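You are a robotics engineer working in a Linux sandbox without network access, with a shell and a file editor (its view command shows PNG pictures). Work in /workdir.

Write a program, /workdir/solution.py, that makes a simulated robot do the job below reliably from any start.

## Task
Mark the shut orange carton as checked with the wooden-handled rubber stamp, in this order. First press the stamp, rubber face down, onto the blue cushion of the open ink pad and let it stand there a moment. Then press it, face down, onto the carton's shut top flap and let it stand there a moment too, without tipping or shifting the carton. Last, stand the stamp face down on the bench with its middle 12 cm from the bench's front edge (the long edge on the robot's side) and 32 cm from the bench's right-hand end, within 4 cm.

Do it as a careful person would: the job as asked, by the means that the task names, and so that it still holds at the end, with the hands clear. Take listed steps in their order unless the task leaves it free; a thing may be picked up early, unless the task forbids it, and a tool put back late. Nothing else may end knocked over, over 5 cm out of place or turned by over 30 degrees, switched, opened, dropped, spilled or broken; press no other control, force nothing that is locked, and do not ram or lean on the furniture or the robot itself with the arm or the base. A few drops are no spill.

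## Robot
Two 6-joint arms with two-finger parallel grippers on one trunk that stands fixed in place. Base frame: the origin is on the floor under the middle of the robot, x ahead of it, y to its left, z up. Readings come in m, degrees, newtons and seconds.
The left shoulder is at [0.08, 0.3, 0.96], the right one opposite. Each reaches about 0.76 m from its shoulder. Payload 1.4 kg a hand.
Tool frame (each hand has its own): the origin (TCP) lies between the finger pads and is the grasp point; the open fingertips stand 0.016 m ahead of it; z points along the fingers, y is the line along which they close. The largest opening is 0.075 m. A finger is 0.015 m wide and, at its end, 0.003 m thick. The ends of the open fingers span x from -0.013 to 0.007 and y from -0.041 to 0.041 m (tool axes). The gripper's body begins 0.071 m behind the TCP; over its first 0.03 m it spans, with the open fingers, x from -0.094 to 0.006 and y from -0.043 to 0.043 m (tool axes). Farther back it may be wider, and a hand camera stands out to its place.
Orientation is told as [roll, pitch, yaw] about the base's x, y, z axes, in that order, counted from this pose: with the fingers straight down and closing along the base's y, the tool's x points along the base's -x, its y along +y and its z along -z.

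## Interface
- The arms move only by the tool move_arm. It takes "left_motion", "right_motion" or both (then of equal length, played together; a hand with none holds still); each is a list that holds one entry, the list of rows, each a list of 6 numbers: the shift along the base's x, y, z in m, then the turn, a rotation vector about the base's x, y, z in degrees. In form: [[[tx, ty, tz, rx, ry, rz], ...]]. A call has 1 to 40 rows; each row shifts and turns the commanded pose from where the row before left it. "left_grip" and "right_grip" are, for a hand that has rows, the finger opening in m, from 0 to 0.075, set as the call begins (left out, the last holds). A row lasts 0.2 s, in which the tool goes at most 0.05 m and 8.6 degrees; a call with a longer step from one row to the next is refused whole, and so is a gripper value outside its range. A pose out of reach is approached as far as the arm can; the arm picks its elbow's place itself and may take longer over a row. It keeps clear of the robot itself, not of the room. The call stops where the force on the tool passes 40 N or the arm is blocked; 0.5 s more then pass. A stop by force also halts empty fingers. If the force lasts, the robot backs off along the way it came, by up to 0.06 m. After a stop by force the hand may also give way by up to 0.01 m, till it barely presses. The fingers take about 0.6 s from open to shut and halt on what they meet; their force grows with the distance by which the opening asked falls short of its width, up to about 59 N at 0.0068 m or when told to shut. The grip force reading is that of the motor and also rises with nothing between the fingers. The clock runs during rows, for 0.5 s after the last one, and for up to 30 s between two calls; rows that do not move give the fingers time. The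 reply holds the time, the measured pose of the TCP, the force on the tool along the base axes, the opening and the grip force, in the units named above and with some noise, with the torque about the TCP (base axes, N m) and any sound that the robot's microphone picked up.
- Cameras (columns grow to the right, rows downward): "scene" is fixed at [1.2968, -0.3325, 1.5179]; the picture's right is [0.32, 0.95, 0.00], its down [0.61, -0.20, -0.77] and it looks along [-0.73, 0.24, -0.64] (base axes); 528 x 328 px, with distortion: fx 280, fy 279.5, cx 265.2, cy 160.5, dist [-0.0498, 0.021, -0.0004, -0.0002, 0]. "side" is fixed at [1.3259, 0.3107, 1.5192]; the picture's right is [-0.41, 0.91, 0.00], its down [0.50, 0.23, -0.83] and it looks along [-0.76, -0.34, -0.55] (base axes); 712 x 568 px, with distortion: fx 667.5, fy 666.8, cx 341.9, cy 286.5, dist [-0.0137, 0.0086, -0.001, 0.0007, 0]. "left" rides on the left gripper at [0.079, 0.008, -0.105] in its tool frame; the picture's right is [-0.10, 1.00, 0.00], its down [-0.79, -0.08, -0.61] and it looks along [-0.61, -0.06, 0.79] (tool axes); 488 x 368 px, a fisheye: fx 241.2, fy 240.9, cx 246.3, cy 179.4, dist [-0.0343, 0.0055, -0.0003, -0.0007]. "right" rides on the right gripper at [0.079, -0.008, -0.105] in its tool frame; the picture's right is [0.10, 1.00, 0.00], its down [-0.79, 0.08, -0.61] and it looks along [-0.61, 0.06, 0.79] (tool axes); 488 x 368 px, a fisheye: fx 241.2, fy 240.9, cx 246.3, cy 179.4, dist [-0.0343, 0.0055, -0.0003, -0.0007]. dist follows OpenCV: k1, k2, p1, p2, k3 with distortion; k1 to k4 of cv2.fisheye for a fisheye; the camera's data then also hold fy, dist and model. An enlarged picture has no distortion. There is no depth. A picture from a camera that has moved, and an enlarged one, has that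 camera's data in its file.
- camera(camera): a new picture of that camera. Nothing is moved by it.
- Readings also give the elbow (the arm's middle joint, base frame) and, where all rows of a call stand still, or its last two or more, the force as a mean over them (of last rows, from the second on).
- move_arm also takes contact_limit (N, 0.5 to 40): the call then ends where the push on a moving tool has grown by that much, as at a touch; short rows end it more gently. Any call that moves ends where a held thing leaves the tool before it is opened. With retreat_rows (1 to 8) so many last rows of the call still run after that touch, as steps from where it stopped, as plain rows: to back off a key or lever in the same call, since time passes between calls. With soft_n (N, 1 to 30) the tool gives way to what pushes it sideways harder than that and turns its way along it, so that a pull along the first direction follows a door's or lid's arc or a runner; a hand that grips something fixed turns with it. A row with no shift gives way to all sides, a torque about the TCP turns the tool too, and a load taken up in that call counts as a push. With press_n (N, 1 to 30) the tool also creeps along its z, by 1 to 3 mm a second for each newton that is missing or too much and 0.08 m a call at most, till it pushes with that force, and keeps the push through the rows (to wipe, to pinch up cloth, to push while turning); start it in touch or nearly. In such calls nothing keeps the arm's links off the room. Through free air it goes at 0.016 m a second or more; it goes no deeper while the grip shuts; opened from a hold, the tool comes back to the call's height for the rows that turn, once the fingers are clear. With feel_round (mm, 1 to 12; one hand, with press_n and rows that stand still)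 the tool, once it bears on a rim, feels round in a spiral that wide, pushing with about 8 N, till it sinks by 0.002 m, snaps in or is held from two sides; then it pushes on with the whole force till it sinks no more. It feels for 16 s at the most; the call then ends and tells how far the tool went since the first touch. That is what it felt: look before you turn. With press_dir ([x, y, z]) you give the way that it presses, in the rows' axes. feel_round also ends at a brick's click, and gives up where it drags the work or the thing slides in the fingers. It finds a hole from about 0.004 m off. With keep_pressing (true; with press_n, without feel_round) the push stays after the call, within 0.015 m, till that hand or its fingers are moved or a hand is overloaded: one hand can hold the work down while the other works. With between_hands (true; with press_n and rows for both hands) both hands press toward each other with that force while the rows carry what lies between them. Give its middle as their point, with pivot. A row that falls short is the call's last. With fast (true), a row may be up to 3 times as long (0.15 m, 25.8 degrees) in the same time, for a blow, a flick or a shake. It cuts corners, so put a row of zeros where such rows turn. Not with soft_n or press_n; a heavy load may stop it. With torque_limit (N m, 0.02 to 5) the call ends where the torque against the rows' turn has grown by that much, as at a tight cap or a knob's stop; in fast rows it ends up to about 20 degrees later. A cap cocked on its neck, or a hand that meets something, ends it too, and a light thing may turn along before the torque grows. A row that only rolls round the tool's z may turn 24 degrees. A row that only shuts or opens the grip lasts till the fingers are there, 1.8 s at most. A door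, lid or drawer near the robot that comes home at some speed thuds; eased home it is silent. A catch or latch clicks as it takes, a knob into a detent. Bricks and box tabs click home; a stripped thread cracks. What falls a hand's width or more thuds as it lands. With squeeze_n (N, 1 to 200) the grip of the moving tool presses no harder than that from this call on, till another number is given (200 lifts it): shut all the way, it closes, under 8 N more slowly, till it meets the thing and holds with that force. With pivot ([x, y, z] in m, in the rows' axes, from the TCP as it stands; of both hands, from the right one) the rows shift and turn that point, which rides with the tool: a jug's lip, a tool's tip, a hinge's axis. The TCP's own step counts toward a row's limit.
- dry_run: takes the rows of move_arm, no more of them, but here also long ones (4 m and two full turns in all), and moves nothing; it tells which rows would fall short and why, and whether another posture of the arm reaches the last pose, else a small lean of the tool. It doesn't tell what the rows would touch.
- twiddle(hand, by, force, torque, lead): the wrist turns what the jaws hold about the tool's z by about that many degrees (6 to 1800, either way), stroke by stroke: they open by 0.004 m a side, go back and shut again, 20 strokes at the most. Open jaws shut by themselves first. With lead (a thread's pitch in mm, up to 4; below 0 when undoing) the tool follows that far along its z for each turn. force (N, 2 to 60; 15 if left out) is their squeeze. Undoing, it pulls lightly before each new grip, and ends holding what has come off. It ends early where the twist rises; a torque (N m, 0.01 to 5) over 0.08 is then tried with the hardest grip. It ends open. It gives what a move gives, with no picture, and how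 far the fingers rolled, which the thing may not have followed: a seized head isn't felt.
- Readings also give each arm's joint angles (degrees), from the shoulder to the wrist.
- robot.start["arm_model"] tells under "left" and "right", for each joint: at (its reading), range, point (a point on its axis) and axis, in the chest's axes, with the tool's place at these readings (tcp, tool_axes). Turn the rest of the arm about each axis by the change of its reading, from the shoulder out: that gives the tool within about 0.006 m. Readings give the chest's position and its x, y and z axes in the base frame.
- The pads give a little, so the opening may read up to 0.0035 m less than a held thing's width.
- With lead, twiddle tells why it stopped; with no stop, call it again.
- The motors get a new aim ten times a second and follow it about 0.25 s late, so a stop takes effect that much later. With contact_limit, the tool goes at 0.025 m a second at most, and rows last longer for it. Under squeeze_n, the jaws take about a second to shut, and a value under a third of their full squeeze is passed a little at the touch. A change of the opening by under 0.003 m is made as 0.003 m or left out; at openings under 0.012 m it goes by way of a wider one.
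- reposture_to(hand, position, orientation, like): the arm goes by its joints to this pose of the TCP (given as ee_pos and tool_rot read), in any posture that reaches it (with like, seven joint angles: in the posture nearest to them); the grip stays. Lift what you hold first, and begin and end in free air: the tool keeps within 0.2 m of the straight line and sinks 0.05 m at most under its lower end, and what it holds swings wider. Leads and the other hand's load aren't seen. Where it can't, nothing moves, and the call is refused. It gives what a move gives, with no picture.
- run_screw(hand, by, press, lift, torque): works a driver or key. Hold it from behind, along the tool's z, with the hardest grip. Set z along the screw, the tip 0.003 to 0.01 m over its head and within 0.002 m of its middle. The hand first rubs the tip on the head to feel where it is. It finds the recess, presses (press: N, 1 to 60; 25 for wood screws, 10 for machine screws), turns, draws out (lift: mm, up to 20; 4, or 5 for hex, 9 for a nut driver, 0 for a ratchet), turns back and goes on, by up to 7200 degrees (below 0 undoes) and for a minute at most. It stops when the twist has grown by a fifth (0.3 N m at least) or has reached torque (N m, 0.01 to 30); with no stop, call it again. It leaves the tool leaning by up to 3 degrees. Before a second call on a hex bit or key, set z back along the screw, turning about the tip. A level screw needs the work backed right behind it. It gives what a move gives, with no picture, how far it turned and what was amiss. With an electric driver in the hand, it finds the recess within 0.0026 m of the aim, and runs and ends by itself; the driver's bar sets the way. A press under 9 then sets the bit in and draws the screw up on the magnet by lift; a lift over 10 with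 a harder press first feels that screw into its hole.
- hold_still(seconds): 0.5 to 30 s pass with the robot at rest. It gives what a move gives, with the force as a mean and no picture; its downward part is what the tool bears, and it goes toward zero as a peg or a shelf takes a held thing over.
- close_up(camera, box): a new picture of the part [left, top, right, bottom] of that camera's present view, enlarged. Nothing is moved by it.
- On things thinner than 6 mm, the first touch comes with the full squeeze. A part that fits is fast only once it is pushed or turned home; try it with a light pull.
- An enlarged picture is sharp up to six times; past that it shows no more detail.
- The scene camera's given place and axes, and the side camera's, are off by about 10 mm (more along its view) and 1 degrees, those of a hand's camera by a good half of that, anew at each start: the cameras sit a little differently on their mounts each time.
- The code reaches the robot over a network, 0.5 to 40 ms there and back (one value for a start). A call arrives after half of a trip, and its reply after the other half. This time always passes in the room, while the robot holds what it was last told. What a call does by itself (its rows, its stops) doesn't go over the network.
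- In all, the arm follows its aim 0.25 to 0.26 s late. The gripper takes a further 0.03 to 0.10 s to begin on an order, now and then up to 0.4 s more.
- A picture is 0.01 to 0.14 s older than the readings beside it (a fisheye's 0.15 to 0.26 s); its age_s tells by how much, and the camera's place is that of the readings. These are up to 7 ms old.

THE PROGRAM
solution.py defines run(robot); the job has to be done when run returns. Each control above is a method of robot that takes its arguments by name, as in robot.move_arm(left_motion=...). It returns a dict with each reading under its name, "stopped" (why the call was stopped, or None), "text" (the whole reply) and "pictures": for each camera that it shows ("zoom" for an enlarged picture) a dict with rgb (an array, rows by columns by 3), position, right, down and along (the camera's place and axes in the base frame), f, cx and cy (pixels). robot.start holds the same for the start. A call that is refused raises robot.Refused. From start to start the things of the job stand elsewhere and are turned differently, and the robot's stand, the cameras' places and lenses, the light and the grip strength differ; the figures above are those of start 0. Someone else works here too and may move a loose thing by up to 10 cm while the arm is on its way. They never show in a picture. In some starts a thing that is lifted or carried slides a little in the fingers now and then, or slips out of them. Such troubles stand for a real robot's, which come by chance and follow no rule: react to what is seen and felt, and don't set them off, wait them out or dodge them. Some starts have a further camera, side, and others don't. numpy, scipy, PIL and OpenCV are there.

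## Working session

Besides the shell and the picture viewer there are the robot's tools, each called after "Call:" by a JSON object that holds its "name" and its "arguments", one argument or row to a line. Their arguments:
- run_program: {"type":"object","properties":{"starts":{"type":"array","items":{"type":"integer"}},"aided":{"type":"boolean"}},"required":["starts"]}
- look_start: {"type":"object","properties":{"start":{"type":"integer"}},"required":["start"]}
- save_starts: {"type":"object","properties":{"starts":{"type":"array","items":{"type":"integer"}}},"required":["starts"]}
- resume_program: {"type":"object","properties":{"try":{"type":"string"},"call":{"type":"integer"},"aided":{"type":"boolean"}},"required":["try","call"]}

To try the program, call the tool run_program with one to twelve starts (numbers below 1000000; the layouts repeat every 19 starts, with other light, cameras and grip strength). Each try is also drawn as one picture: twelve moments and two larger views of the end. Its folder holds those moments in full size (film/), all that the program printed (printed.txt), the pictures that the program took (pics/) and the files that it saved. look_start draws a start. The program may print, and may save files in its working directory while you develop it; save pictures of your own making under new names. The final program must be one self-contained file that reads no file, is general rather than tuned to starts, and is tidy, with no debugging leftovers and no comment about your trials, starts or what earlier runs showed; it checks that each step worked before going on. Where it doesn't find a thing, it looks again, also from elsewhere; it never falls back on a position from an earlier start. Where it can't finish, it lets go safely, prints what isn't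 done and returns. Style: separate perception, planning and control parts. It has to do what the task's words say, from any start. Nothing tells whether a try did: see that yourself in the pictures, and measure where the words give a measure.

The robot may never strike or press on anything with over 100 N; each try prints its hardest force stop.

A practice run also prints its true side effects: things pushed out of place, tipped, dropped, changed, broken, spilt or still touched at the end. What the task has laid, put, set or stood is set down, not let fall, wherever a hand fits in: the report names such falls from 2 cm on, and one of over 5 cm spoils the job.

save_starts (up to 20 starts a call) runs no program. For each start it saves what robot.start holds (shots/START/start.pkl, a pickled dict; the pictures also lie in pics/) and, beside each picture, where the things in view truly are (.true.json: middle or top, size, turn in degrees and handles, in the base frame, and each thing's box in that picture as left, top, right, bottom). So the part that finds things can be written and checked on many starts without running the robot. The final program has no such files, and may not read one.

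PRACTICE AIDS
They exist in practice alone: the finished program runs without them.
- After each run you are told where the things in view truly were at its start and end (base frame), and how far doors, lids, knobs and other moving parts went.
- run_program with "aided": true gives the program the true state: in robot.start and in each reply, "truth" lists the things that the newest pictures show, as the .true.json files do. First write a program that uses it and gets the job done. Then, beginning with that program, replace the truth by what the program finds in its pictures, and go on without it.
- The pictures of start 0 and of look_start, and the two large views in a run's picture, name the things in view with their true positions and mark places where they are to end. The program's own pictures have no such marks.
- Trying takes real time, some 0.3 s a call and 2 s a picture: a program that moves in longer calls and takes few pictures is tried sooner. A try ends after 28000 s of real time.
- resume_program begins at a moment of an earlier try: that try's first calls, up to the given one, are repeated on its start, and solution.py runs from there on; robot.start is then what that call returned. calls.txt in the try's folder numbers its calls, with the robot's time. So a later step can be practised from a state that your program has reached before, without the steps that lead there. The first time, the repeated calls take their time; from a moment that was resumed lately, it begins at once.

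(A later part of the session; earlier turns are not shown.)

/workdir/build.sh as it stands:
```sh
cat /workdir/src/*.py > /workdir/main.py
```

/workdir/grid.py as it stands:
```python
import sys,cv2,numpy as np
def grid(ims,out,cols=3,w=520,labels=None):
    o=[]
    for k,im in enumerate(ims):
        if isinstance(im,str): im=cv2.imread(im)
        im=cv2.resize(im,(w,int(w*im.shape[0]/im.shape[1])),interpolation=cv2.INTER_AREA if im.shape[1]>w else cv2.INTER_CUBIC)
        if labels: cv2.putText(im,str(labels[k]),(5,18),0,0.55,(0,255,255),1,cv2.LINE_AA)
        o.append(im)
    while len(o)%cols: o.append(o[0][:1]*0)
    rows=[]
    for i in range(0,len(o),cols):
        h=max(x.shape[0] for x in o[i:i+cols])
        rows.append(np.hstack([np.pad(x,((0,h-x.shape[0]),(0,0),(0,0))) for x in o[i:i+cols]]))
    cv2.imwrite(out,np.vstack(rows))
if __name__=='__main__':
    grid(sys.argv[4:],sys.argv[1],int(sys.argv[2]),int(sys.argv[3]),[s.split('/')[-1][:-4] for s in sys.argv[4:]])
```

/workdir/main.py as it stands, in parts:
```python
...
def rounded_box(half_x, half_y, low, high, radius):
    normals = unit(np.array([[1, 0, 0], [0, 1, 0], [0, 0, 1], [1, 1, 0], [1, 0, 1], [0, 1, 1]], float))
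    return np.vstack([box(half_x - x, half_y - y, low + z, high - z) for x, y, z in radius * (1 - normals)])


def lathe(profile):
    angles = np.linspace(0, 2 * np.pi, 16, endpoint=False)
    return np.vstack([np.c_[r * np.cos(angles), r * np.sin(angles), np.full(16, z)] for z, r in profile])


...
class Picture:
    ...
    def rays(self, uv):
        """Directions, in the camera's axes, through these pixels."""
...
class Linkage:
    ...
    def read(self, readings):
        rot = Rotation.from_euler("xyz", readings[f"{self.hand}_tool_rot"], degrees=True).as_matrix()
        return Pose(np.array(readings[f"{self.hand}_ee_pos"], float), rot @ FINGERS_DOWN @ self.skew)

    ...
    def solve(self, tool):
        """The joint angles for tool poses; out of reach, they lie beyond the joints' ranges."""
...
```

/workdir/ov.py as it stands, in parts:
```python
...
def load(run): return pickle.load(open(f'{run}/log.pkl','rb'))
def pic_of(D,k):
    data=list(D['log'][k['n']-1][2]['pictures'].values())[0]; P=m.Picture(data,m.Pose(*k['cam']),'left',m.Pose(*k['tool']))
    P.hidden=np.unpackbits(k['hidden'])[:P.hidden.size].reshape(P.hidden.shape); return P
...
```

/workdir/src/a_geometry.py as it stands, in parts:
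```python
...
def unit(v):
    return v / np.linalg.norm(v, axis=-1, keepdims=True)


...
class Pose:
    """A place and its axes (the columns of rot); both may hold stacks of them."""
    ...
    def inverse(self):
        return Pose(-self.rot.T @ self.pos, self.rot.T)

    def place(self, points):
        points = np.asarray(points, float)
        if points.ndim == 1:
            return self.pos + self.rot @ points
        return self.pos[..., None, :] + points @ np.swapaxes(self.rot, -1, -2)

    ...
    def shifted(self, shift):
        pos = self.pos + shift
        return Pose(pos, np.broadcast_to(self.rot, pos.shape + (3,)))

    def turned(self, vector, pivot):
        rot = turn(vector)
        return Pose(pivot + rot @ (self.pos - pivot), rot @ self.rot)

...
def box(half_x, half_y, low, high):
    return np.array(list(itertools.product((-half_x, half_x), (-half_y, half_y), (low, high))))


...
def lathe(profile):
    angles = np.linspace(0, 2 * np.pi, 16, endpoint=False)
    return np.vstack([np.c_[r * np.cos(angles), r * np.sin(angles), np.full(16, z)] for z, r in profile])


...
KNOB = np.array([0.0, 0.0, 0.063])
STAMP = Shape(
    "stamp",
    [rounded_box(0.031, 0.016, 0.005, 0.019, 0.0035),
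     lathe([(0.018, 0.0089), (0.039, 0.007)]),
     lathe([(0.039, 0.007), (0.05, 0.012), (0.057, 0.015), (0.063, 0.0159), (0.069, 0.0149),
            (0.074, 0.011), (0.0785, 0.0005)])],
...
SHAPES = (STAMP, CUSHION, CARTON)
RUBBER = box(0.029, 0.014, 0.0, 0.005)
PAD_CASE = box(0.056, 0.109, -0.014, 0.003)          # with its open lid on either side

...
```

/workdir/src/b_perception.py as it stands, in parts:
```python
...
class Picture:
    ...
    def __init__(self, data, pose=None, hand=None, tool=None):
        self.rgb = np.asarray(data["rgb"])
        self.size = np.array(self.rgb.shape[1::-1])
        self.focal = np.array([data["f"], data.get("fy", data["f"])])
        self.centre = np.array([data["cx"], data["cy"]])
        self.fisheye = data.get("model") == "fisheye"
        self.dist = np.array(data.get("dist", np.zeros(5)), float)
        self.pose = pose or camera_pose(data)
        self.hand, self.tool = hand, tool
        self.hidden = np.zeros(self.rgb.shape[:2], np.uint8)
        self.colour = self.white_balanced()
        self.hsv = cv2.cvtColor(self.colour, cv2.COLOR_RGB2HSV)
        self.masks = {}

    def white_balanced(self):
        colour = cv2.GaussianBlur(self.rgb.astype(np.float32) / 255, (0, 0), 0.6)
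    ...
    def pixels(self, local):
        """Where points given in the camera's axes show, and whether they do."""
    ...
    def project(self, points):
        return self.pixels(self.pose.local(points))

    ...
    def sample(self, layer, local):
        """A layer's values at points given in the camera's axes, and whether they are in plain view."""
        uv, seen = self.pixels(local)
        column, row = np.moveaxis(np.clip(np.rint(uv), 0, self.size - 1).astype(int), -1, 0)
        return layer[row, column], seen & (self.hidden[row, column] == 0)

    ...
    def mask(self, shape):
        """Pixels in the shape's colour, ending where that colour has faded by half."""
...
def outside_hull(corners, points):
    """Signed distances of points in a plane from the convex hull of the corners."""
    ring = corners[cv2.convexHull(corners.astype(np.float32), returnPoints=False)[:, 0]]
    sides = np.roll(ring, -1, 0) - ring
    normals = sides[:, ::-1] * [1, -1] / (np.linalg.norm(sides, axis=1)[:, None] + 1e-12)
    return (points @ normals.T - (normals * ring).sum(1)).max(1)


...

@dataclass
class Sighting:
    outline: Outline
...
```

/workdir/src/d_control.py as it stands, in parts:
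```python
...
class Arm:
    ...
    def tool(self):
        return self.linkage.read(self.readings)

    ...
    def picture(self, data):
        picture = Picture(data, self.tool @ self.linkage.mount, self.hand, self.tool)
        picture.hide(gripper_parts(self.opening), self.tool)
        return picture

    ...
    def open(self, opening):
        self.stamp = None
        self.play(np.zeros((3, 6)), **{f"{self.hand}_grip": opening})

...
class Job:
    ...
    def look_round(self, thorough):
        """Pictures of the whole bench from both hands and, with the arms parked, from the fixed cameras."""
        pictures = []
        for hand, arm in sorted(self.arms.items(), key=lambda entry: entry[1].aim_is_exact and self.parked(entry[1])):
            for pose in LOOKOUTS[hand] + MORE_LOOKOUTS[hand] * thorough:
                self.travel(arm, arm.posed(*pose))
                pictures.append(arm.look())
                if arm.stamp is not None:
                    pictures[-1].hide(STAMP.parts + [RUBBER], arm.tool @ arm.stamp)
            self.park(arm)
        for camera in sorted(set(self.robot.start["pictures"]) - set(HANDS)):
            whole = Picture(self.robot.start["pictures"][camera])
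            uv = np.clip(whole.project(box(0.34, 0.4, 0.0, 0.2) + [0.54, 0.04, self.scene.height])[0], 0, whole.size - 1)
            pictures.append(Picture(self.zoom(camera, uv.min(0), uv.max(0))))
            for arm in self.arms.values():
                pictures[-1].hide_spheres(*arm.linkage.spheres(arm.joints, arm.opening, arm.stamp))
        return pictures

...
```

```bash
cd /workdir && python - <<'E'
s=open('src/b_perception.py').read()
s=s.replace('''@dataclass
class Sighting:''','''def stamp_contour(picture, pose):
    """Points of the stamp, in its own axes, along its outline in plain view, with the outline's normals."""
    seen = picture.pose.inverse() @ pose
    flat = [local[:, :2] / np.maximum(local[:, 2:], 0.01) for local in map(seen.place, STAMP_SOLID)]
    points, normals = [], []
    for i, part in enumerate(STAMP_SOLID):
        order = cv2.convexHull(flat[i].astype(np.float32), returnPoints=False)[:, 0]
        order = np.r_[order, order[0]]
        along = picture.focal[0] * np.r_[0, np.cumsum(np.linalg.norm(np.diff(flat[i][order], axis=0), axis=1))]
        ring = np.array([np.interp(np.arange(0, along[-1] + 4, 2.5) % along[-1], along, c) for c in part[order].T]).T
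        local = seen.place(ring)
        uv, _ = picture.pixels(local)
        shows = picture.sample(picture.hidden, local)[1]
        for j in set(range(len(STAMP.parts))) - {i}:
            shows &= picture.focal[0] * outside_hull(flat[j], local[:, :2] / np.maximum(local[:, 2:], 0.01)) > 1
        points.append(ring[1:-1][shows[1:-1]])
        normals.append(unit((uv[2:] - uv[:-2])[:, ::-1] * [1, -1] + 1e-9)[shows[1:-1]])
    return np.vstack(points), np.vstack(normals)


def nearest_edges(picture, uv, normals, reach):
    """How far along each normal the likeliest edge of the picture lies, and how clear it is (0 to 1)."""
    offsets = np.arange(-2.5 * reach - 1.5, 2.5 * reach + 1.6, 0.5)
    across = (uv[:, None] + offsets[:, None] * normals[:, None]).astype(np.float32)
    tones = cv2.remap(picture.tones, across[..., 0], across[..., 1], cv2.INTER_LINEAR, borderMode=cv2.BORDER_REPLICATE)
    contrast = np.linalg.norm(tones[:, 4:] - tones[:, :-4], axis=-1)
    before, here, after = contrast[:, :-2], contrast[:, 1:-1], contrast[:, 2:]
    places = offsets[3:-3] + 0.25 * (after - before) / np.maximum(2 * here - before - after, 1e-6)
    clear = np.where((here >= before) & (here > after), here ** 2 / (here ** 2 + 0.06 ** 2), 0)
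    best = np.arange(len(uv)), (clear * np.exp(-0.5 * (offsets[3:-3] / reach) ** 2)).argmax(1)
    return np.where(clear[best] > 0, places[best], 0), clear[best]


def snap_stamp(picture, guess, shift, lean, yaw, reaches=(5, 4, 3, 2, 1.5, 1.5)):
    """The stamp's pose near a guess that lays its outline on the picture's edges, and how well (0 to 1)."""
    spread = np.r_[lean, lean, yaw, np.broadcast_to(shift, 3)]
    x = np.zeros(6)

    def varied(x):
        return guess.turned(x[:3], guess.place(KNOB)).shifted(x[3:])

    for reach in reaches:
        points, normals = stamp_contour(picture, varied(x))
        if len(points) < 25:
            return guess, 0.0
        uv = picture.project(varied(x).place(points))[0]
        offsets, clear = nearest_edges(picture, uv, normals, reach)
        slopes = np.array([((picture.project(varied(x + step).place(points))[0] - uv) * normals).sum(1)
                           for step in 1e-4 * np.eye(6)]).T / 1e-4
        weights = clear / (1 + (2 * offsets / reach) ** 2) / reach ** 2
        normal = slopes.T @ (weights[:, None] * slopes) + np.diag(spread ** -2)
        x += np.linalg.solve(normal, slopes.T @ (weights * offsets) - x / spread ** 2)
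    pose = varied(x)
    wood, in_view = picture.sample(picture.mask(STAMP), picture.pose.local(pose.place(np.linspace(0.35 * KNOB, 0.85 * KNOB))))
    return pose, np.mean(clear * np.exp(-0.5 * offsets ** 2)) * (in_view.any() and wood[in_view].mean() > 0.6)


@dataclass
class Sighting:''')
s=s.replace('''        self.masks = {}

''','''        self.tones = np.sqrt(self.colour)
        self.masks = {}

''',1)
open('src/b_perception.py','w').write(s)
s=open('src/a_geometry.py').read()
s=s.replace("np.linspace(0, 2 * np.pi, 16, endpoint=False)","np.linspace(0, 2 * np.pi, 24, endpoint=False)").replace("np.full(16, z)","np.full(24, z)")
s=s.replace("RUBBER = box(0.029, 0.014, 0.0, 0.005)\n","STAMP_SOLID = STAMP.parts + [box(0.029, 0.014, 0.0, 0.005)]      # with its rubber\n")
open('src/a_geometry.py','w').write(s)
s=open('src/d_control.py').read()
s=s.replace("STAMP.parts + [RUBBER]","STAMP_SOLID")
open('src/d_control.py','w').write(s)
E
sh build.sh; cat > tsnap.py <<'E'
import sys,time,numpy as np,cv2, main as m
from ov import load,pic_of
from grid import grid
np.set_printoptions(precision=1,suppress=True,linewidth=190)
def truth_at(D,n,name,key):
    T=D['log'][n-1][2].get('truth') or []; T=T.get('things',[]) if isinstance(T,dict) else T
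    for t in T:
        if t['name']==name and key in t: return t
def draw(P,pose):
    im=cv2.resize(P.rgb[:,:,::-1],None,fx=3,fy=3,interpolation=cv2.INTER_CUBIC); pts,n=m.stamp_contour(P,pose); uv=P.project(pose.place(pts))[0]
    off,cl=m.nearest_edges(P,uv,n,1.5)
    for p,o,c in zip(uv,off,cl): cv2.circle(im,tuple(np.rint(3*p+1).astype(int)),1,(0,255,0) if c>.5 and abs(o)<1 else (0,0,255),-1)
    c=3*P.project(pose.place([0,0,.04]))[0]; x0=int(np.clip(c[0]-230,0,1000)); y0=int(np.clip(c[1]-230,0,600)); return im[y0:y0+460,x0:x0+460]
if __name__=='__main__':
  ims=[];lab=[]
  for run in sys.argv[1:]:
    D=load(run); done=set(); last=None
    for k in D['marks']:
        if k['shape']!='stamp' or k['n'] in done or k['n']>110: continue
        done.add(k['n']); P=pic_of(D,k); g=m.Pose(*k['guess']); held=D['log'][k['n']-2][2]['left_gripper_width']<.04
        if held and last is not None: g=P.tool@last
        t0=time.time(); r,sc=m.snap_stamp(P,g,.005,3*m.DEG,6*m.DEG); dt=time.time()-t0
        last=P.tool.inverse()@r if held else None
        t=truth_at(D,k['n'],'rubber stamp','centre')
        print(k['n'],held,'sc %.2f'%sc,'err',1000*(r.place([0,0,.039])-t['centre']),'yaw %.1f'%((r.yaw/m.DEG-t['yaw']+90)%180-90),'lean %.1f'%(r.lean/m.DEG),t['tilt'],'knob',1000*P.tool.local(r.place(m.KNOB)),'face',1000*P.tool.local(r.pos),'%.2f'%dt)
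        ims.append(draw(P,r)); lab.append(str(k['n']))
  grid(ims[:24],'v/a.png',6,330,lab[:24])
E
python tsnap.py runs/008_start0 runs/010_start15
```

```text
24 False sc 0.68 err [ 2.5  0.6 -3. ] yaw -0.2 lean 0.3 0 knob [29.4  2.7 46.9] face [69.8  3.5 95.3] 0.03
26 False sc 0.61 err [ 3.6  1.  -2.4] yaw 0.2 lean 0.3 0 knob [12.9  1.8 66.5] face [ 60.7   2.  107.5] 0.03
29 False sc 0.58 err [ 2.8  0.6 -3.6] yaw 0.2 lean 1.5 0 knob [-4.5 -0.   6.2] face [42.7  0.2 47.9] 0.03
32 True sc 0.48 err [ 5.1  2.1 -2.8] yaw 0.2 lean 4.8 5 knob [-5.3 -0.6  6.9] face [42.5  4.  47.7] 0.05
34 True sc 0.51 err [ 0.8 -2.2 -2.6] yaw -0.2 lean 1.8 3 knob [-5.  -0.6  6.4] face [42.3  3.8 47.7] 0.04
38 True sc 0.49 err [ 0.  -6.2 -0.8] yaw -0.4 lean 2.5 2 knob [-4.2 -0.6  5.6] face [41.   3.9 49.2] 0.03
55 False sc 0.56 err [-0.5 -4.4 -1.5] yaw -0.5 lean 1.5 0 knob [-4.5 -0.9  5.9] face [40.7  4.4 49.5] 0.03
60 True sc 0.52 err [ 0.4 -9.  -4.4] yaw 0.6 lean 3.4 3 knob [-3.5 -0.6  4.7] face [41.7  5.8 48.1] 0.03
62 True sc 0.47 err [ 8.1  0.8 -1.6] yaw 0.3 lean 2.2 1 knob [-3.1 -0.4  2.7] face [41.   5.9 47.3] 0.03
64 True sc 0.49 err [ 7.4 -0.7 -2.3] yaw 0.4 lean 0.8 2 knob [-3.5 -0.2  3.3] face [40.4  5.8 48.1] 0.03
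81 False sc 0.58 err [6.2 0.5 0.6] yaw 0.8 lean 0.6 0 knob [-3.9 -1.7  0.7] face [42.   6.2 43.1] 0.03
86 True sc 0.54 err [ 9.3 -0.1 -1.8] yaw 0.7 lean 0.9 0 knob [-4.8 -0.9  2.1] face [40.6  7.3 44.9] 0.03
89 True sc 0.60 err [ 2.2 -2.8 -3.1] yaw 0.8 lean 1.4 4 knob [-2.5 -0.5 -3.5] face [42.1  6.6 40.3] 0.03
102 False sc 0.57 err [ 2.3 -4.6 -2.9] yaw -0.1 lean 1.1 0 knob [-2.3  0.2 -3.3] face [41.9  7.1 41.1] 0.03
24 False sc 0.39 err [ 4.5 -3.8 -2.1] yaw 2.8 lean 2.8 0 knob [35.5 -0.3 52.3] face [ 75.   -2.8 101.3] 0.04
26 False sc 0.62 err [ 3.4 -0.2 -5.6] yaw 0.3 lean 0.3 0 knob [14.8  2.1 63.6] face [69.1  2.  95.6] 0.03
28 False sc 0.62 err [ 4.5 -2.7 -5.4] yaw -1.6 lean 2.1 0 knob [-4.  -3.9  6. ] face [51.8 -3.6 35.2] 0.04
33 True sc 0.57 err [ 5.6 -1.7 -5.1] yaw 0.5 lean 3.2 1 knob [-7.2 -0.4  5. ] face [48.2  0.3 34.9] 0.04
35 True sc 0.56 err [ 4.  -4.8 -3.6] yaw -2.0 lean 1.0 2 knob [-6.9 -0.1  4.1] face [48.3  0.3 34.4] 0.04
37 True sc 0.57 err [ 3.7 -4.8 -3.4] yaw -1.9 lean 1.8 1 knob [-6.9 -0.1  3.9] face [48.6  0.4 33.7] 0.03
63 True sc 0.59 err [ 3.5 -5.  -4.4] yaw -3.3 lean 0.9 2 knob [-7.  -0.2  4.2] face [48.6  0.6 33.7] 0.04
65 True sc 0.61 err [ 3.9 -4.  -2.8] yaw -3.5 lean 0.8 3 knob [-7.  -0.4  4.2] face [48.8  0.7 33.4] 0.03
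91 True sc 0.52 err [ 4.4 -3.7 -3.7] yaw -4.4 lean 1.4 3 knob [-7.2  0.   4.5] face [48.2  0.6 34.5] 0.04
93 True sc 0.61 err [ 4.5 -4.8 -3.5] yaw -4.4 lean 3.8 5 knob [-7.  -0.3  4.6] face [48.5  0.7 34.3] 0.04
108 True sc 0.58 err [ 5.1 -4.  -3.8] yaw -6.4 lean 2.6 5 knob [-7.2 -0.2  4.8] face [48.7  0.8 33.8] 0.03
```

View /workdir/v/a.png

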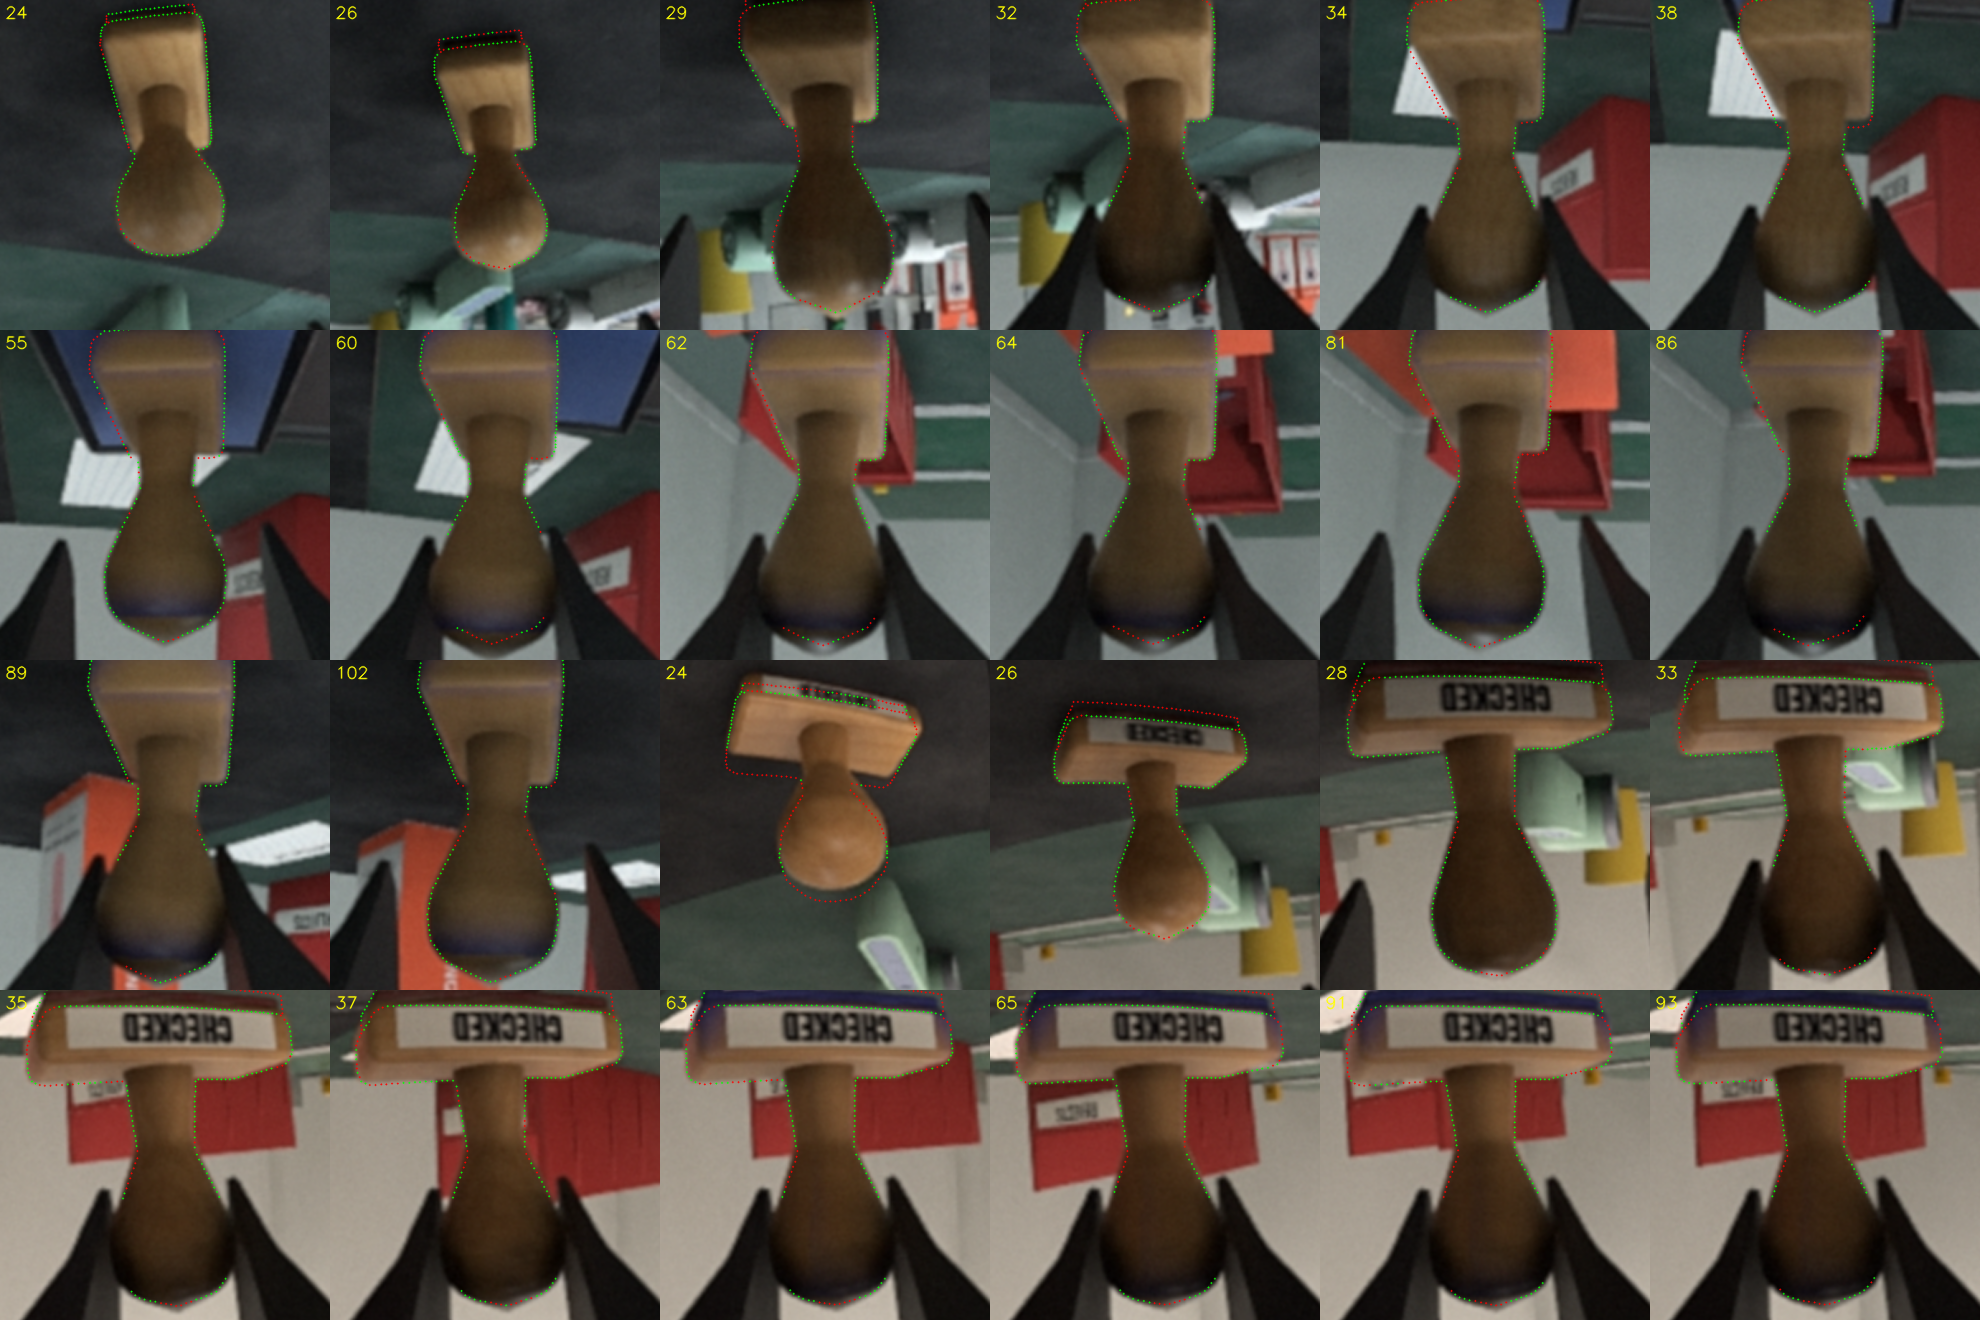

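```bash
cd /workdir && cat > fitshape.py <<'E'
import sys,numpy as np,cv2, main as m
from ov import load,pic_of
from tsnap import truth_at
np.set_printoptions(precision=2,suppress=True,linewidth=190)
Z=[39,44,49,53,56,59,62,65,68,71,73.5,76]
p0=np.array([5,19,3.5,8.9,7.0,29,14,78.5, 7.0,9.3,11.6,13.4,14.6,15.4,15.8,15.7,15.1,13.4,11.3,6.0, 39.])
def setshape(p):
    p=p/1000; z=np.array(Z)/1000; z[0]=p[20]
    parts=[m.rounded_box(.031,.016,p[0],p[1],p[2]),m.lathe([(.018,p[3]),(z[0],p[4])]),m.lathe(list(zip(z,np.r_[p[4],p[9:20]]))+[(p[7],.0005)])]
    m.STAMP.parts[:]=parts; m.STAMP_SOLID[:]=parts+[m.box(p[5],p[6],0,p[0])]
items=[]
for run in sys.argv[1:]:
    D=load(run); done=set(); last=None
    for k in D['marks']:
        if k['shape']!='stamp' or k['n'] in done or k['n']>110: continue
        done.add(k['n']); P=pic_of(D,k); g=m.Pose(*(k['seen'] or k['guess'])); held=D['log'][k['n']-2][2]['left_gripper_width']<.04
        if held and last is not None: g=P.tool@last
        r,sc=m.snap_stamp(P,g,.005,3*m.DEG,6*m.DEG); last=P.tool.inverse()@r if held else None
        if sc>.45: items.append([P,r,truth_at(D,k['n'],'rubber stamp','centre')])
def sd(P,pose,uv):
    seen=P.pose.inverse()@pose; ray=P.rays(uv); q=ray[:,:2]/ray[:,2:]
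    return np.array([m.outside_hull((lambda l:l[:,:2]/l[:,2:])(seen.place(part)),q) for part in m.STAMP_SOLID])*P.focal[0]*ray[:,2]**1.5
p=p0.copy()
for it in range(6):
    setshape(p); H=np.diag(np.full(len(p),1/1.0**2)); b=(p0-p)/1.0**2; scs=[]
    for e in items:
        P=e[0]; e[1],sc=m.snap_stamp(P,e[1],.005,3*m.DEG,6*m.DEG,(2,1.5,1.5)); scs.append(sc); pose=e[1]
        pts,n=m.stamp_contour(P,pose); uv=P.project(pose.place(pts))[0]; off,cl=m.nearest_edges(P,uv,n,1.5); own=np.abs(sd(P,pose,uv)).argmin(0); tgt=uv+off[:,None]*n; I=np.arange(len(uv))
        r=sd(P,pose,tgt)[own,I]; w=cl/(1+(off/1.2)**2)*.3
        Jp=np.array([(sd(P,pose.turned(d[:3],pose.place(m.KNOB)).shifted(d[3:]),tgt)[own,I]-r)/1e-4 for d in 1e-4*np.eye(6)]).T
        Js=[]
        for d in .05*np.eye(len(p)): setshape(p+d); Js.append((sd(P,pose,tgt)[own,I]-r)/.05)
        setshape(p); Js=np.array(Js).T
        A=Jp.T@(w[:,None]*Jp)+np.diag([400]*3+[1e4]*3); B=Jp.T@(w[:,None]*Js); Ai=np.linalg.inv(A)
        H+=Js.T@(w[:,None]*Js)-B.T@Ai@B; b-=Js.T@(w*r)-B.T@Ai@(Jp.T@(w*r))
    p+=np.linalg.solve(H,b); print(len(items),'score %.3f'%np.mean(scs),p)
print(np.array([[(e[1].yaw/m.DEG-e[2]['yaw']+90)%180-90,e[1].lean/m.DEG,e[2]['tilt']] for e in items]).T)
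E
python fitshape.py runs/008_start0 runs/010_start15
```

```text
24 score 0.582 [ 4.39 18.38  3.34  8.77  7.14 28.96 13.69 78.72  7.    9.66 11.83 13.42 14.66 15.58 15.78 15.56 15.18 13.79 11.46  6.74 38.01]
24 score 0.655 [ 3.97 17.97  3.21  8.77  7.17 28.88 13.46 78.88  7.    9.69 12.01 13.29 14.72 15.68 15.78 15.55 15.19 13.83 11.3   6.78 37.29]
24 score 0.703 [ 3.82 17.83  3.12  8.75  7.18 28.7  13.3  79.03  7.    9.3  12.07 13.4  14.74 15.73 15.81 15.58 15.23 13.9  11.26  6.83 37.04]
24 score 0.722 [ 3.83 17.79  3.04  8.76  7.18 28.5  13.21 79.15  7.    9.3  12.06 13.4  14.73 15.71 15.83 15.62 15.25 13.95 11.29  6.92 36.99]
24 score 0.729 [ 3.82 17.8   3.03  8.77  7.17 28.33 13.19 79.25  7.    9.3  12.06 13.4  14.69 15.71 15.83 15.64 15.25 13.99 11.39  7.02 36.99]
24 score 0.731 [ 3.81 17.82  3.04  8.78  7.16 28.23 13.2  79.33  7.    9.3  12.06 13.4  14.68 15.71 15.83 15.67 15.28 14.01 11.45  7.16 36.98]
[[-0.11  0.12  0.13  0.17 -0.2  -0.39 -0.65  0.29  0.29  0.7   0.45  0.75 -0.2   0.07  0.75 -1.44 -1.31 -2.8  -1.23 -3.52 -2.92 -5.15 -3.76 -3.3 ]
 [ 0.52  0.61  1.38  4.91  1.69  1.73  0.82  1.79  0.31  1.22  2.64  1.95  1.39  2.13  0.22  2.41  3.99  1.14  1.6   1.84  0.64  0.6   2.98  2.81]
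 [ 0.    0.    0.    5.    3.    2.    0.    1.    2.    0.    0.    4.    0.    0.    0.    0.    1.    2.    1.    2.    3.    3.    5.    5.  ]]
```

```bash
cd /workdir; ls; cat build.sh; wc -l src/*.py; cat src/a_geometry.py
```

```text
__pycache__
build.sh
calls.py
dev.py
devrun.py
err.py
fing.py
fitshape.py
grid.py
idk.py
lag.py
lib0.py
main.py
mont.py
ov.py
p0.py
pics
prof.py
reach.py
runs
shots
showlog.py
solution.py
src
start0
stats.py
tab.py
tplan.py
tsnap.py
tsurvey.py
v
cat /workdir/src/*.py > /workdir/main.py
  149 src/a_geometry.py
  461 src/b_perception.py
  325 src/c_planning.py
  430 src/d_control.py
 1365 total
"""Ink a rubber stamp, stamp the carton's top flap, and stand the stamp at its place on the bench.

Perception  finds the things by colour and fits their shapes to the outlines in the pictures.
Planning    picks hand, grasp and way from the arms' reach and the room that is free.
Control     moves the soft arms, feels for touch, presses, and runs the job step by step.

Lengths are in metres, angles in radians unless a name or a remark says otherwise.
"""
import itertools
from dataclasses import dataclass

import cv2
import numpy as np
from scipy import ndimage
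from scipy.spatial.transform import Rotation

# ======================================================================================
# Geometry, and the shapes of the things
# ======================================================================================

DEG = np.pi / 180
UP = np.array([0.0, 0.0, 1.0])
FINGERS_DOWN = np.diag([-1.0, 1.0, -1.0])
HANDS = ("left", "right")


def unit(v):
    return v / np.linalg.norm(v, axis=-1, keepdims=True)


def turn(vector):
    """Rotation matrix of a rotation vector."""
    return cv2.Rodrigues(np.asarray(vector, float))[0]


def turn_vector(matrix):
    return Rotation.from_matrix(matrix).as_rotvec()


def spin(axis, angles):
    """Rotation matrices about the axis 'x', 'y' or 'z'."""
    angles = np.asarray(angles, float)
    i, j = {"x": (1, 2), "y": (2, 0), "z": (0, 1)}[axis]
    rot = np.tile(np.eye(3), angles.shape + (1, 1))
    rot[..., i, i] = rot[..., j, j] = np.cos(angles)
    rot[..., j, i] = np.sin(angles)
    rot[..., i, j] = -np.sin(angles)
    return rot


def hand_axes(heading, tilt, roll=0.0):
    """Tool axes for fingers that lean from straight down towards a heading."""
    return spin("z", heading) @ spin("y", -tilt) @ FINGERS_DOWN @ spin("z", roll)


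@dataclass
class Pose:
    """A place and its axes (the columns of rot); both may hold stacks of them."""
    pos: np.ndarray
    rot: np.ndarray

    def __matmul__(self, other):
        return Pose(self.pos + (self.rot @ other.pos[..., None])[..., 0], self.rot @ other.rot)

    def __getitem__(self, index):
        return Pose(self.pos[index], self.rot[index])

    def inverse(self):
        return Pose(-self.rot.T @ self.pos, self.rot.T)

    def place(self, points):
        points = np.asarray(points, float)
        if points.ndim == 1:
            return self.pos + self.rot @ points
        return self.pos[..., None, :] + points @ np.swapaxes(self.rot, -1, -2)

    def local(self, points):
        return (points - self.pos) @ self.rot

    def shifted(self, shift):
        pos = self.pos + shift
        return Pose(pos, np.broadcast_to(self.rot, pos.shape + (3,)))

    def turned(self, vector, pivot):
        rot = turn(vector)
        return Pose(pivot + rot @ (self.pos - pivot), rot @ self.rot)

    @property
    def yaw(self):
        return np.arctan2(self.rot[1, 0], self.rot[0, 0])

    @property
    def lean(self):
        return np.arccos(min(1.0, self.rot[2, 2]))


def level_pose(pos, yaw=0.0):
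    return Pose(np.asarray(pos, float), spin("z", yaw))


def box(half_x, half_y, low, high):
    return np.array(list(itertools.product((-half_x, half_x), (-half_y, half_y), (low, high))))


def rounded_box(half_x, half_y, low, high, radius):
    normals = unit(np.array([[1, 0, 0], [0, 1, 0], [0, 0, 1], [1, 1, 0], [1, 0, 1], [0, 1, 1]], float))
    return np.vstack([box(half_x - x, half_y - y, low + z, high - z) for x, y, z in radius * (1 - normals)])


def lathe(profile):
    angles = np.linspace(0, 2 * np.pi, 24, endpoint=False)
    return np.vstack([np.c_[r * np.cos(angles), r * np.sin(angles), np.full(24, z)] for z, r in profile])


@dataclass(eq=False)
class Shape:
    """How a thing looks. Its origin is the middle of the face that stamps or is stamped."""
    name: str
    parts: list          # corner points of its convex parts
    middle: np.ndarray   # of what shows in its colour
    hues: tuple          # degrees
    saturation: float    # the least
    fill: float          # the least share of its outline that shows in its colour
    rests: list          # its poses at rest, over a point of the bench


KNOB = np.array([0.0, 0.0, 0.063])
STAMP = Shape(
    "stamp",
    [rounded_box(0.031, 0.016, 0.005, 0.019, 0.0035),
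     lathe([(0.018, 0.0089), (0.039, 0.007)]),
     lathe([(0.039, 0.007), (0.05, 0.012), (0.057, 0.015), (0.063, 0.0159), (0.069, 0.0149),
            (0.074, 0.011), (0.0785, 0.0005)])],
    np.array([0, 0, 0.033]), (20, 40), 0.28, 0.5,
    [Pose(np.zeros(3), np.eye(3)), Pose(0.016 * UP, spin("x", 90 * DEG)),
     Pose(0.035 * UP, spin("y", 108 * DEG))])
CUSHION = Shape("ink pad", [box(0.048, 0.029, -0.0005, 0.0)], np.zeros(3), (208, 238), 0.17, 0.55,
                [Pose(0.014 * UP, np.eye(3))])
CARTON = Shape("carton", [box(0.034, 0.032, -0.19, 0.0)], np.array([0, 0, -0.05]), (5.5, 18), 0.4, 0.2,
               [Pose(0.19 * UP, np.eye(3))])
SHAPES = (STAMP, CUSHION, CARTON)
STAMP_SOLID = STAMP.parts + [box(0.029, 0.014, 0.0, 0.005)]      # with its rubber
PAD_CASE = box(0.056, 0.109, -0.014, 0.003)          # with its open lid on either side

FROM_FRONT, FROM_END = 0.12, 0.32                    # where the stamp is to stand at the end
USUAL_BENCH_HEIGHT = 0.76                            # where the search for the bench's top begins
WORK_AREA = np.array([[0.1, -0.6], [1.0, 0.6]])      # x, y: all that the arms might reach
```

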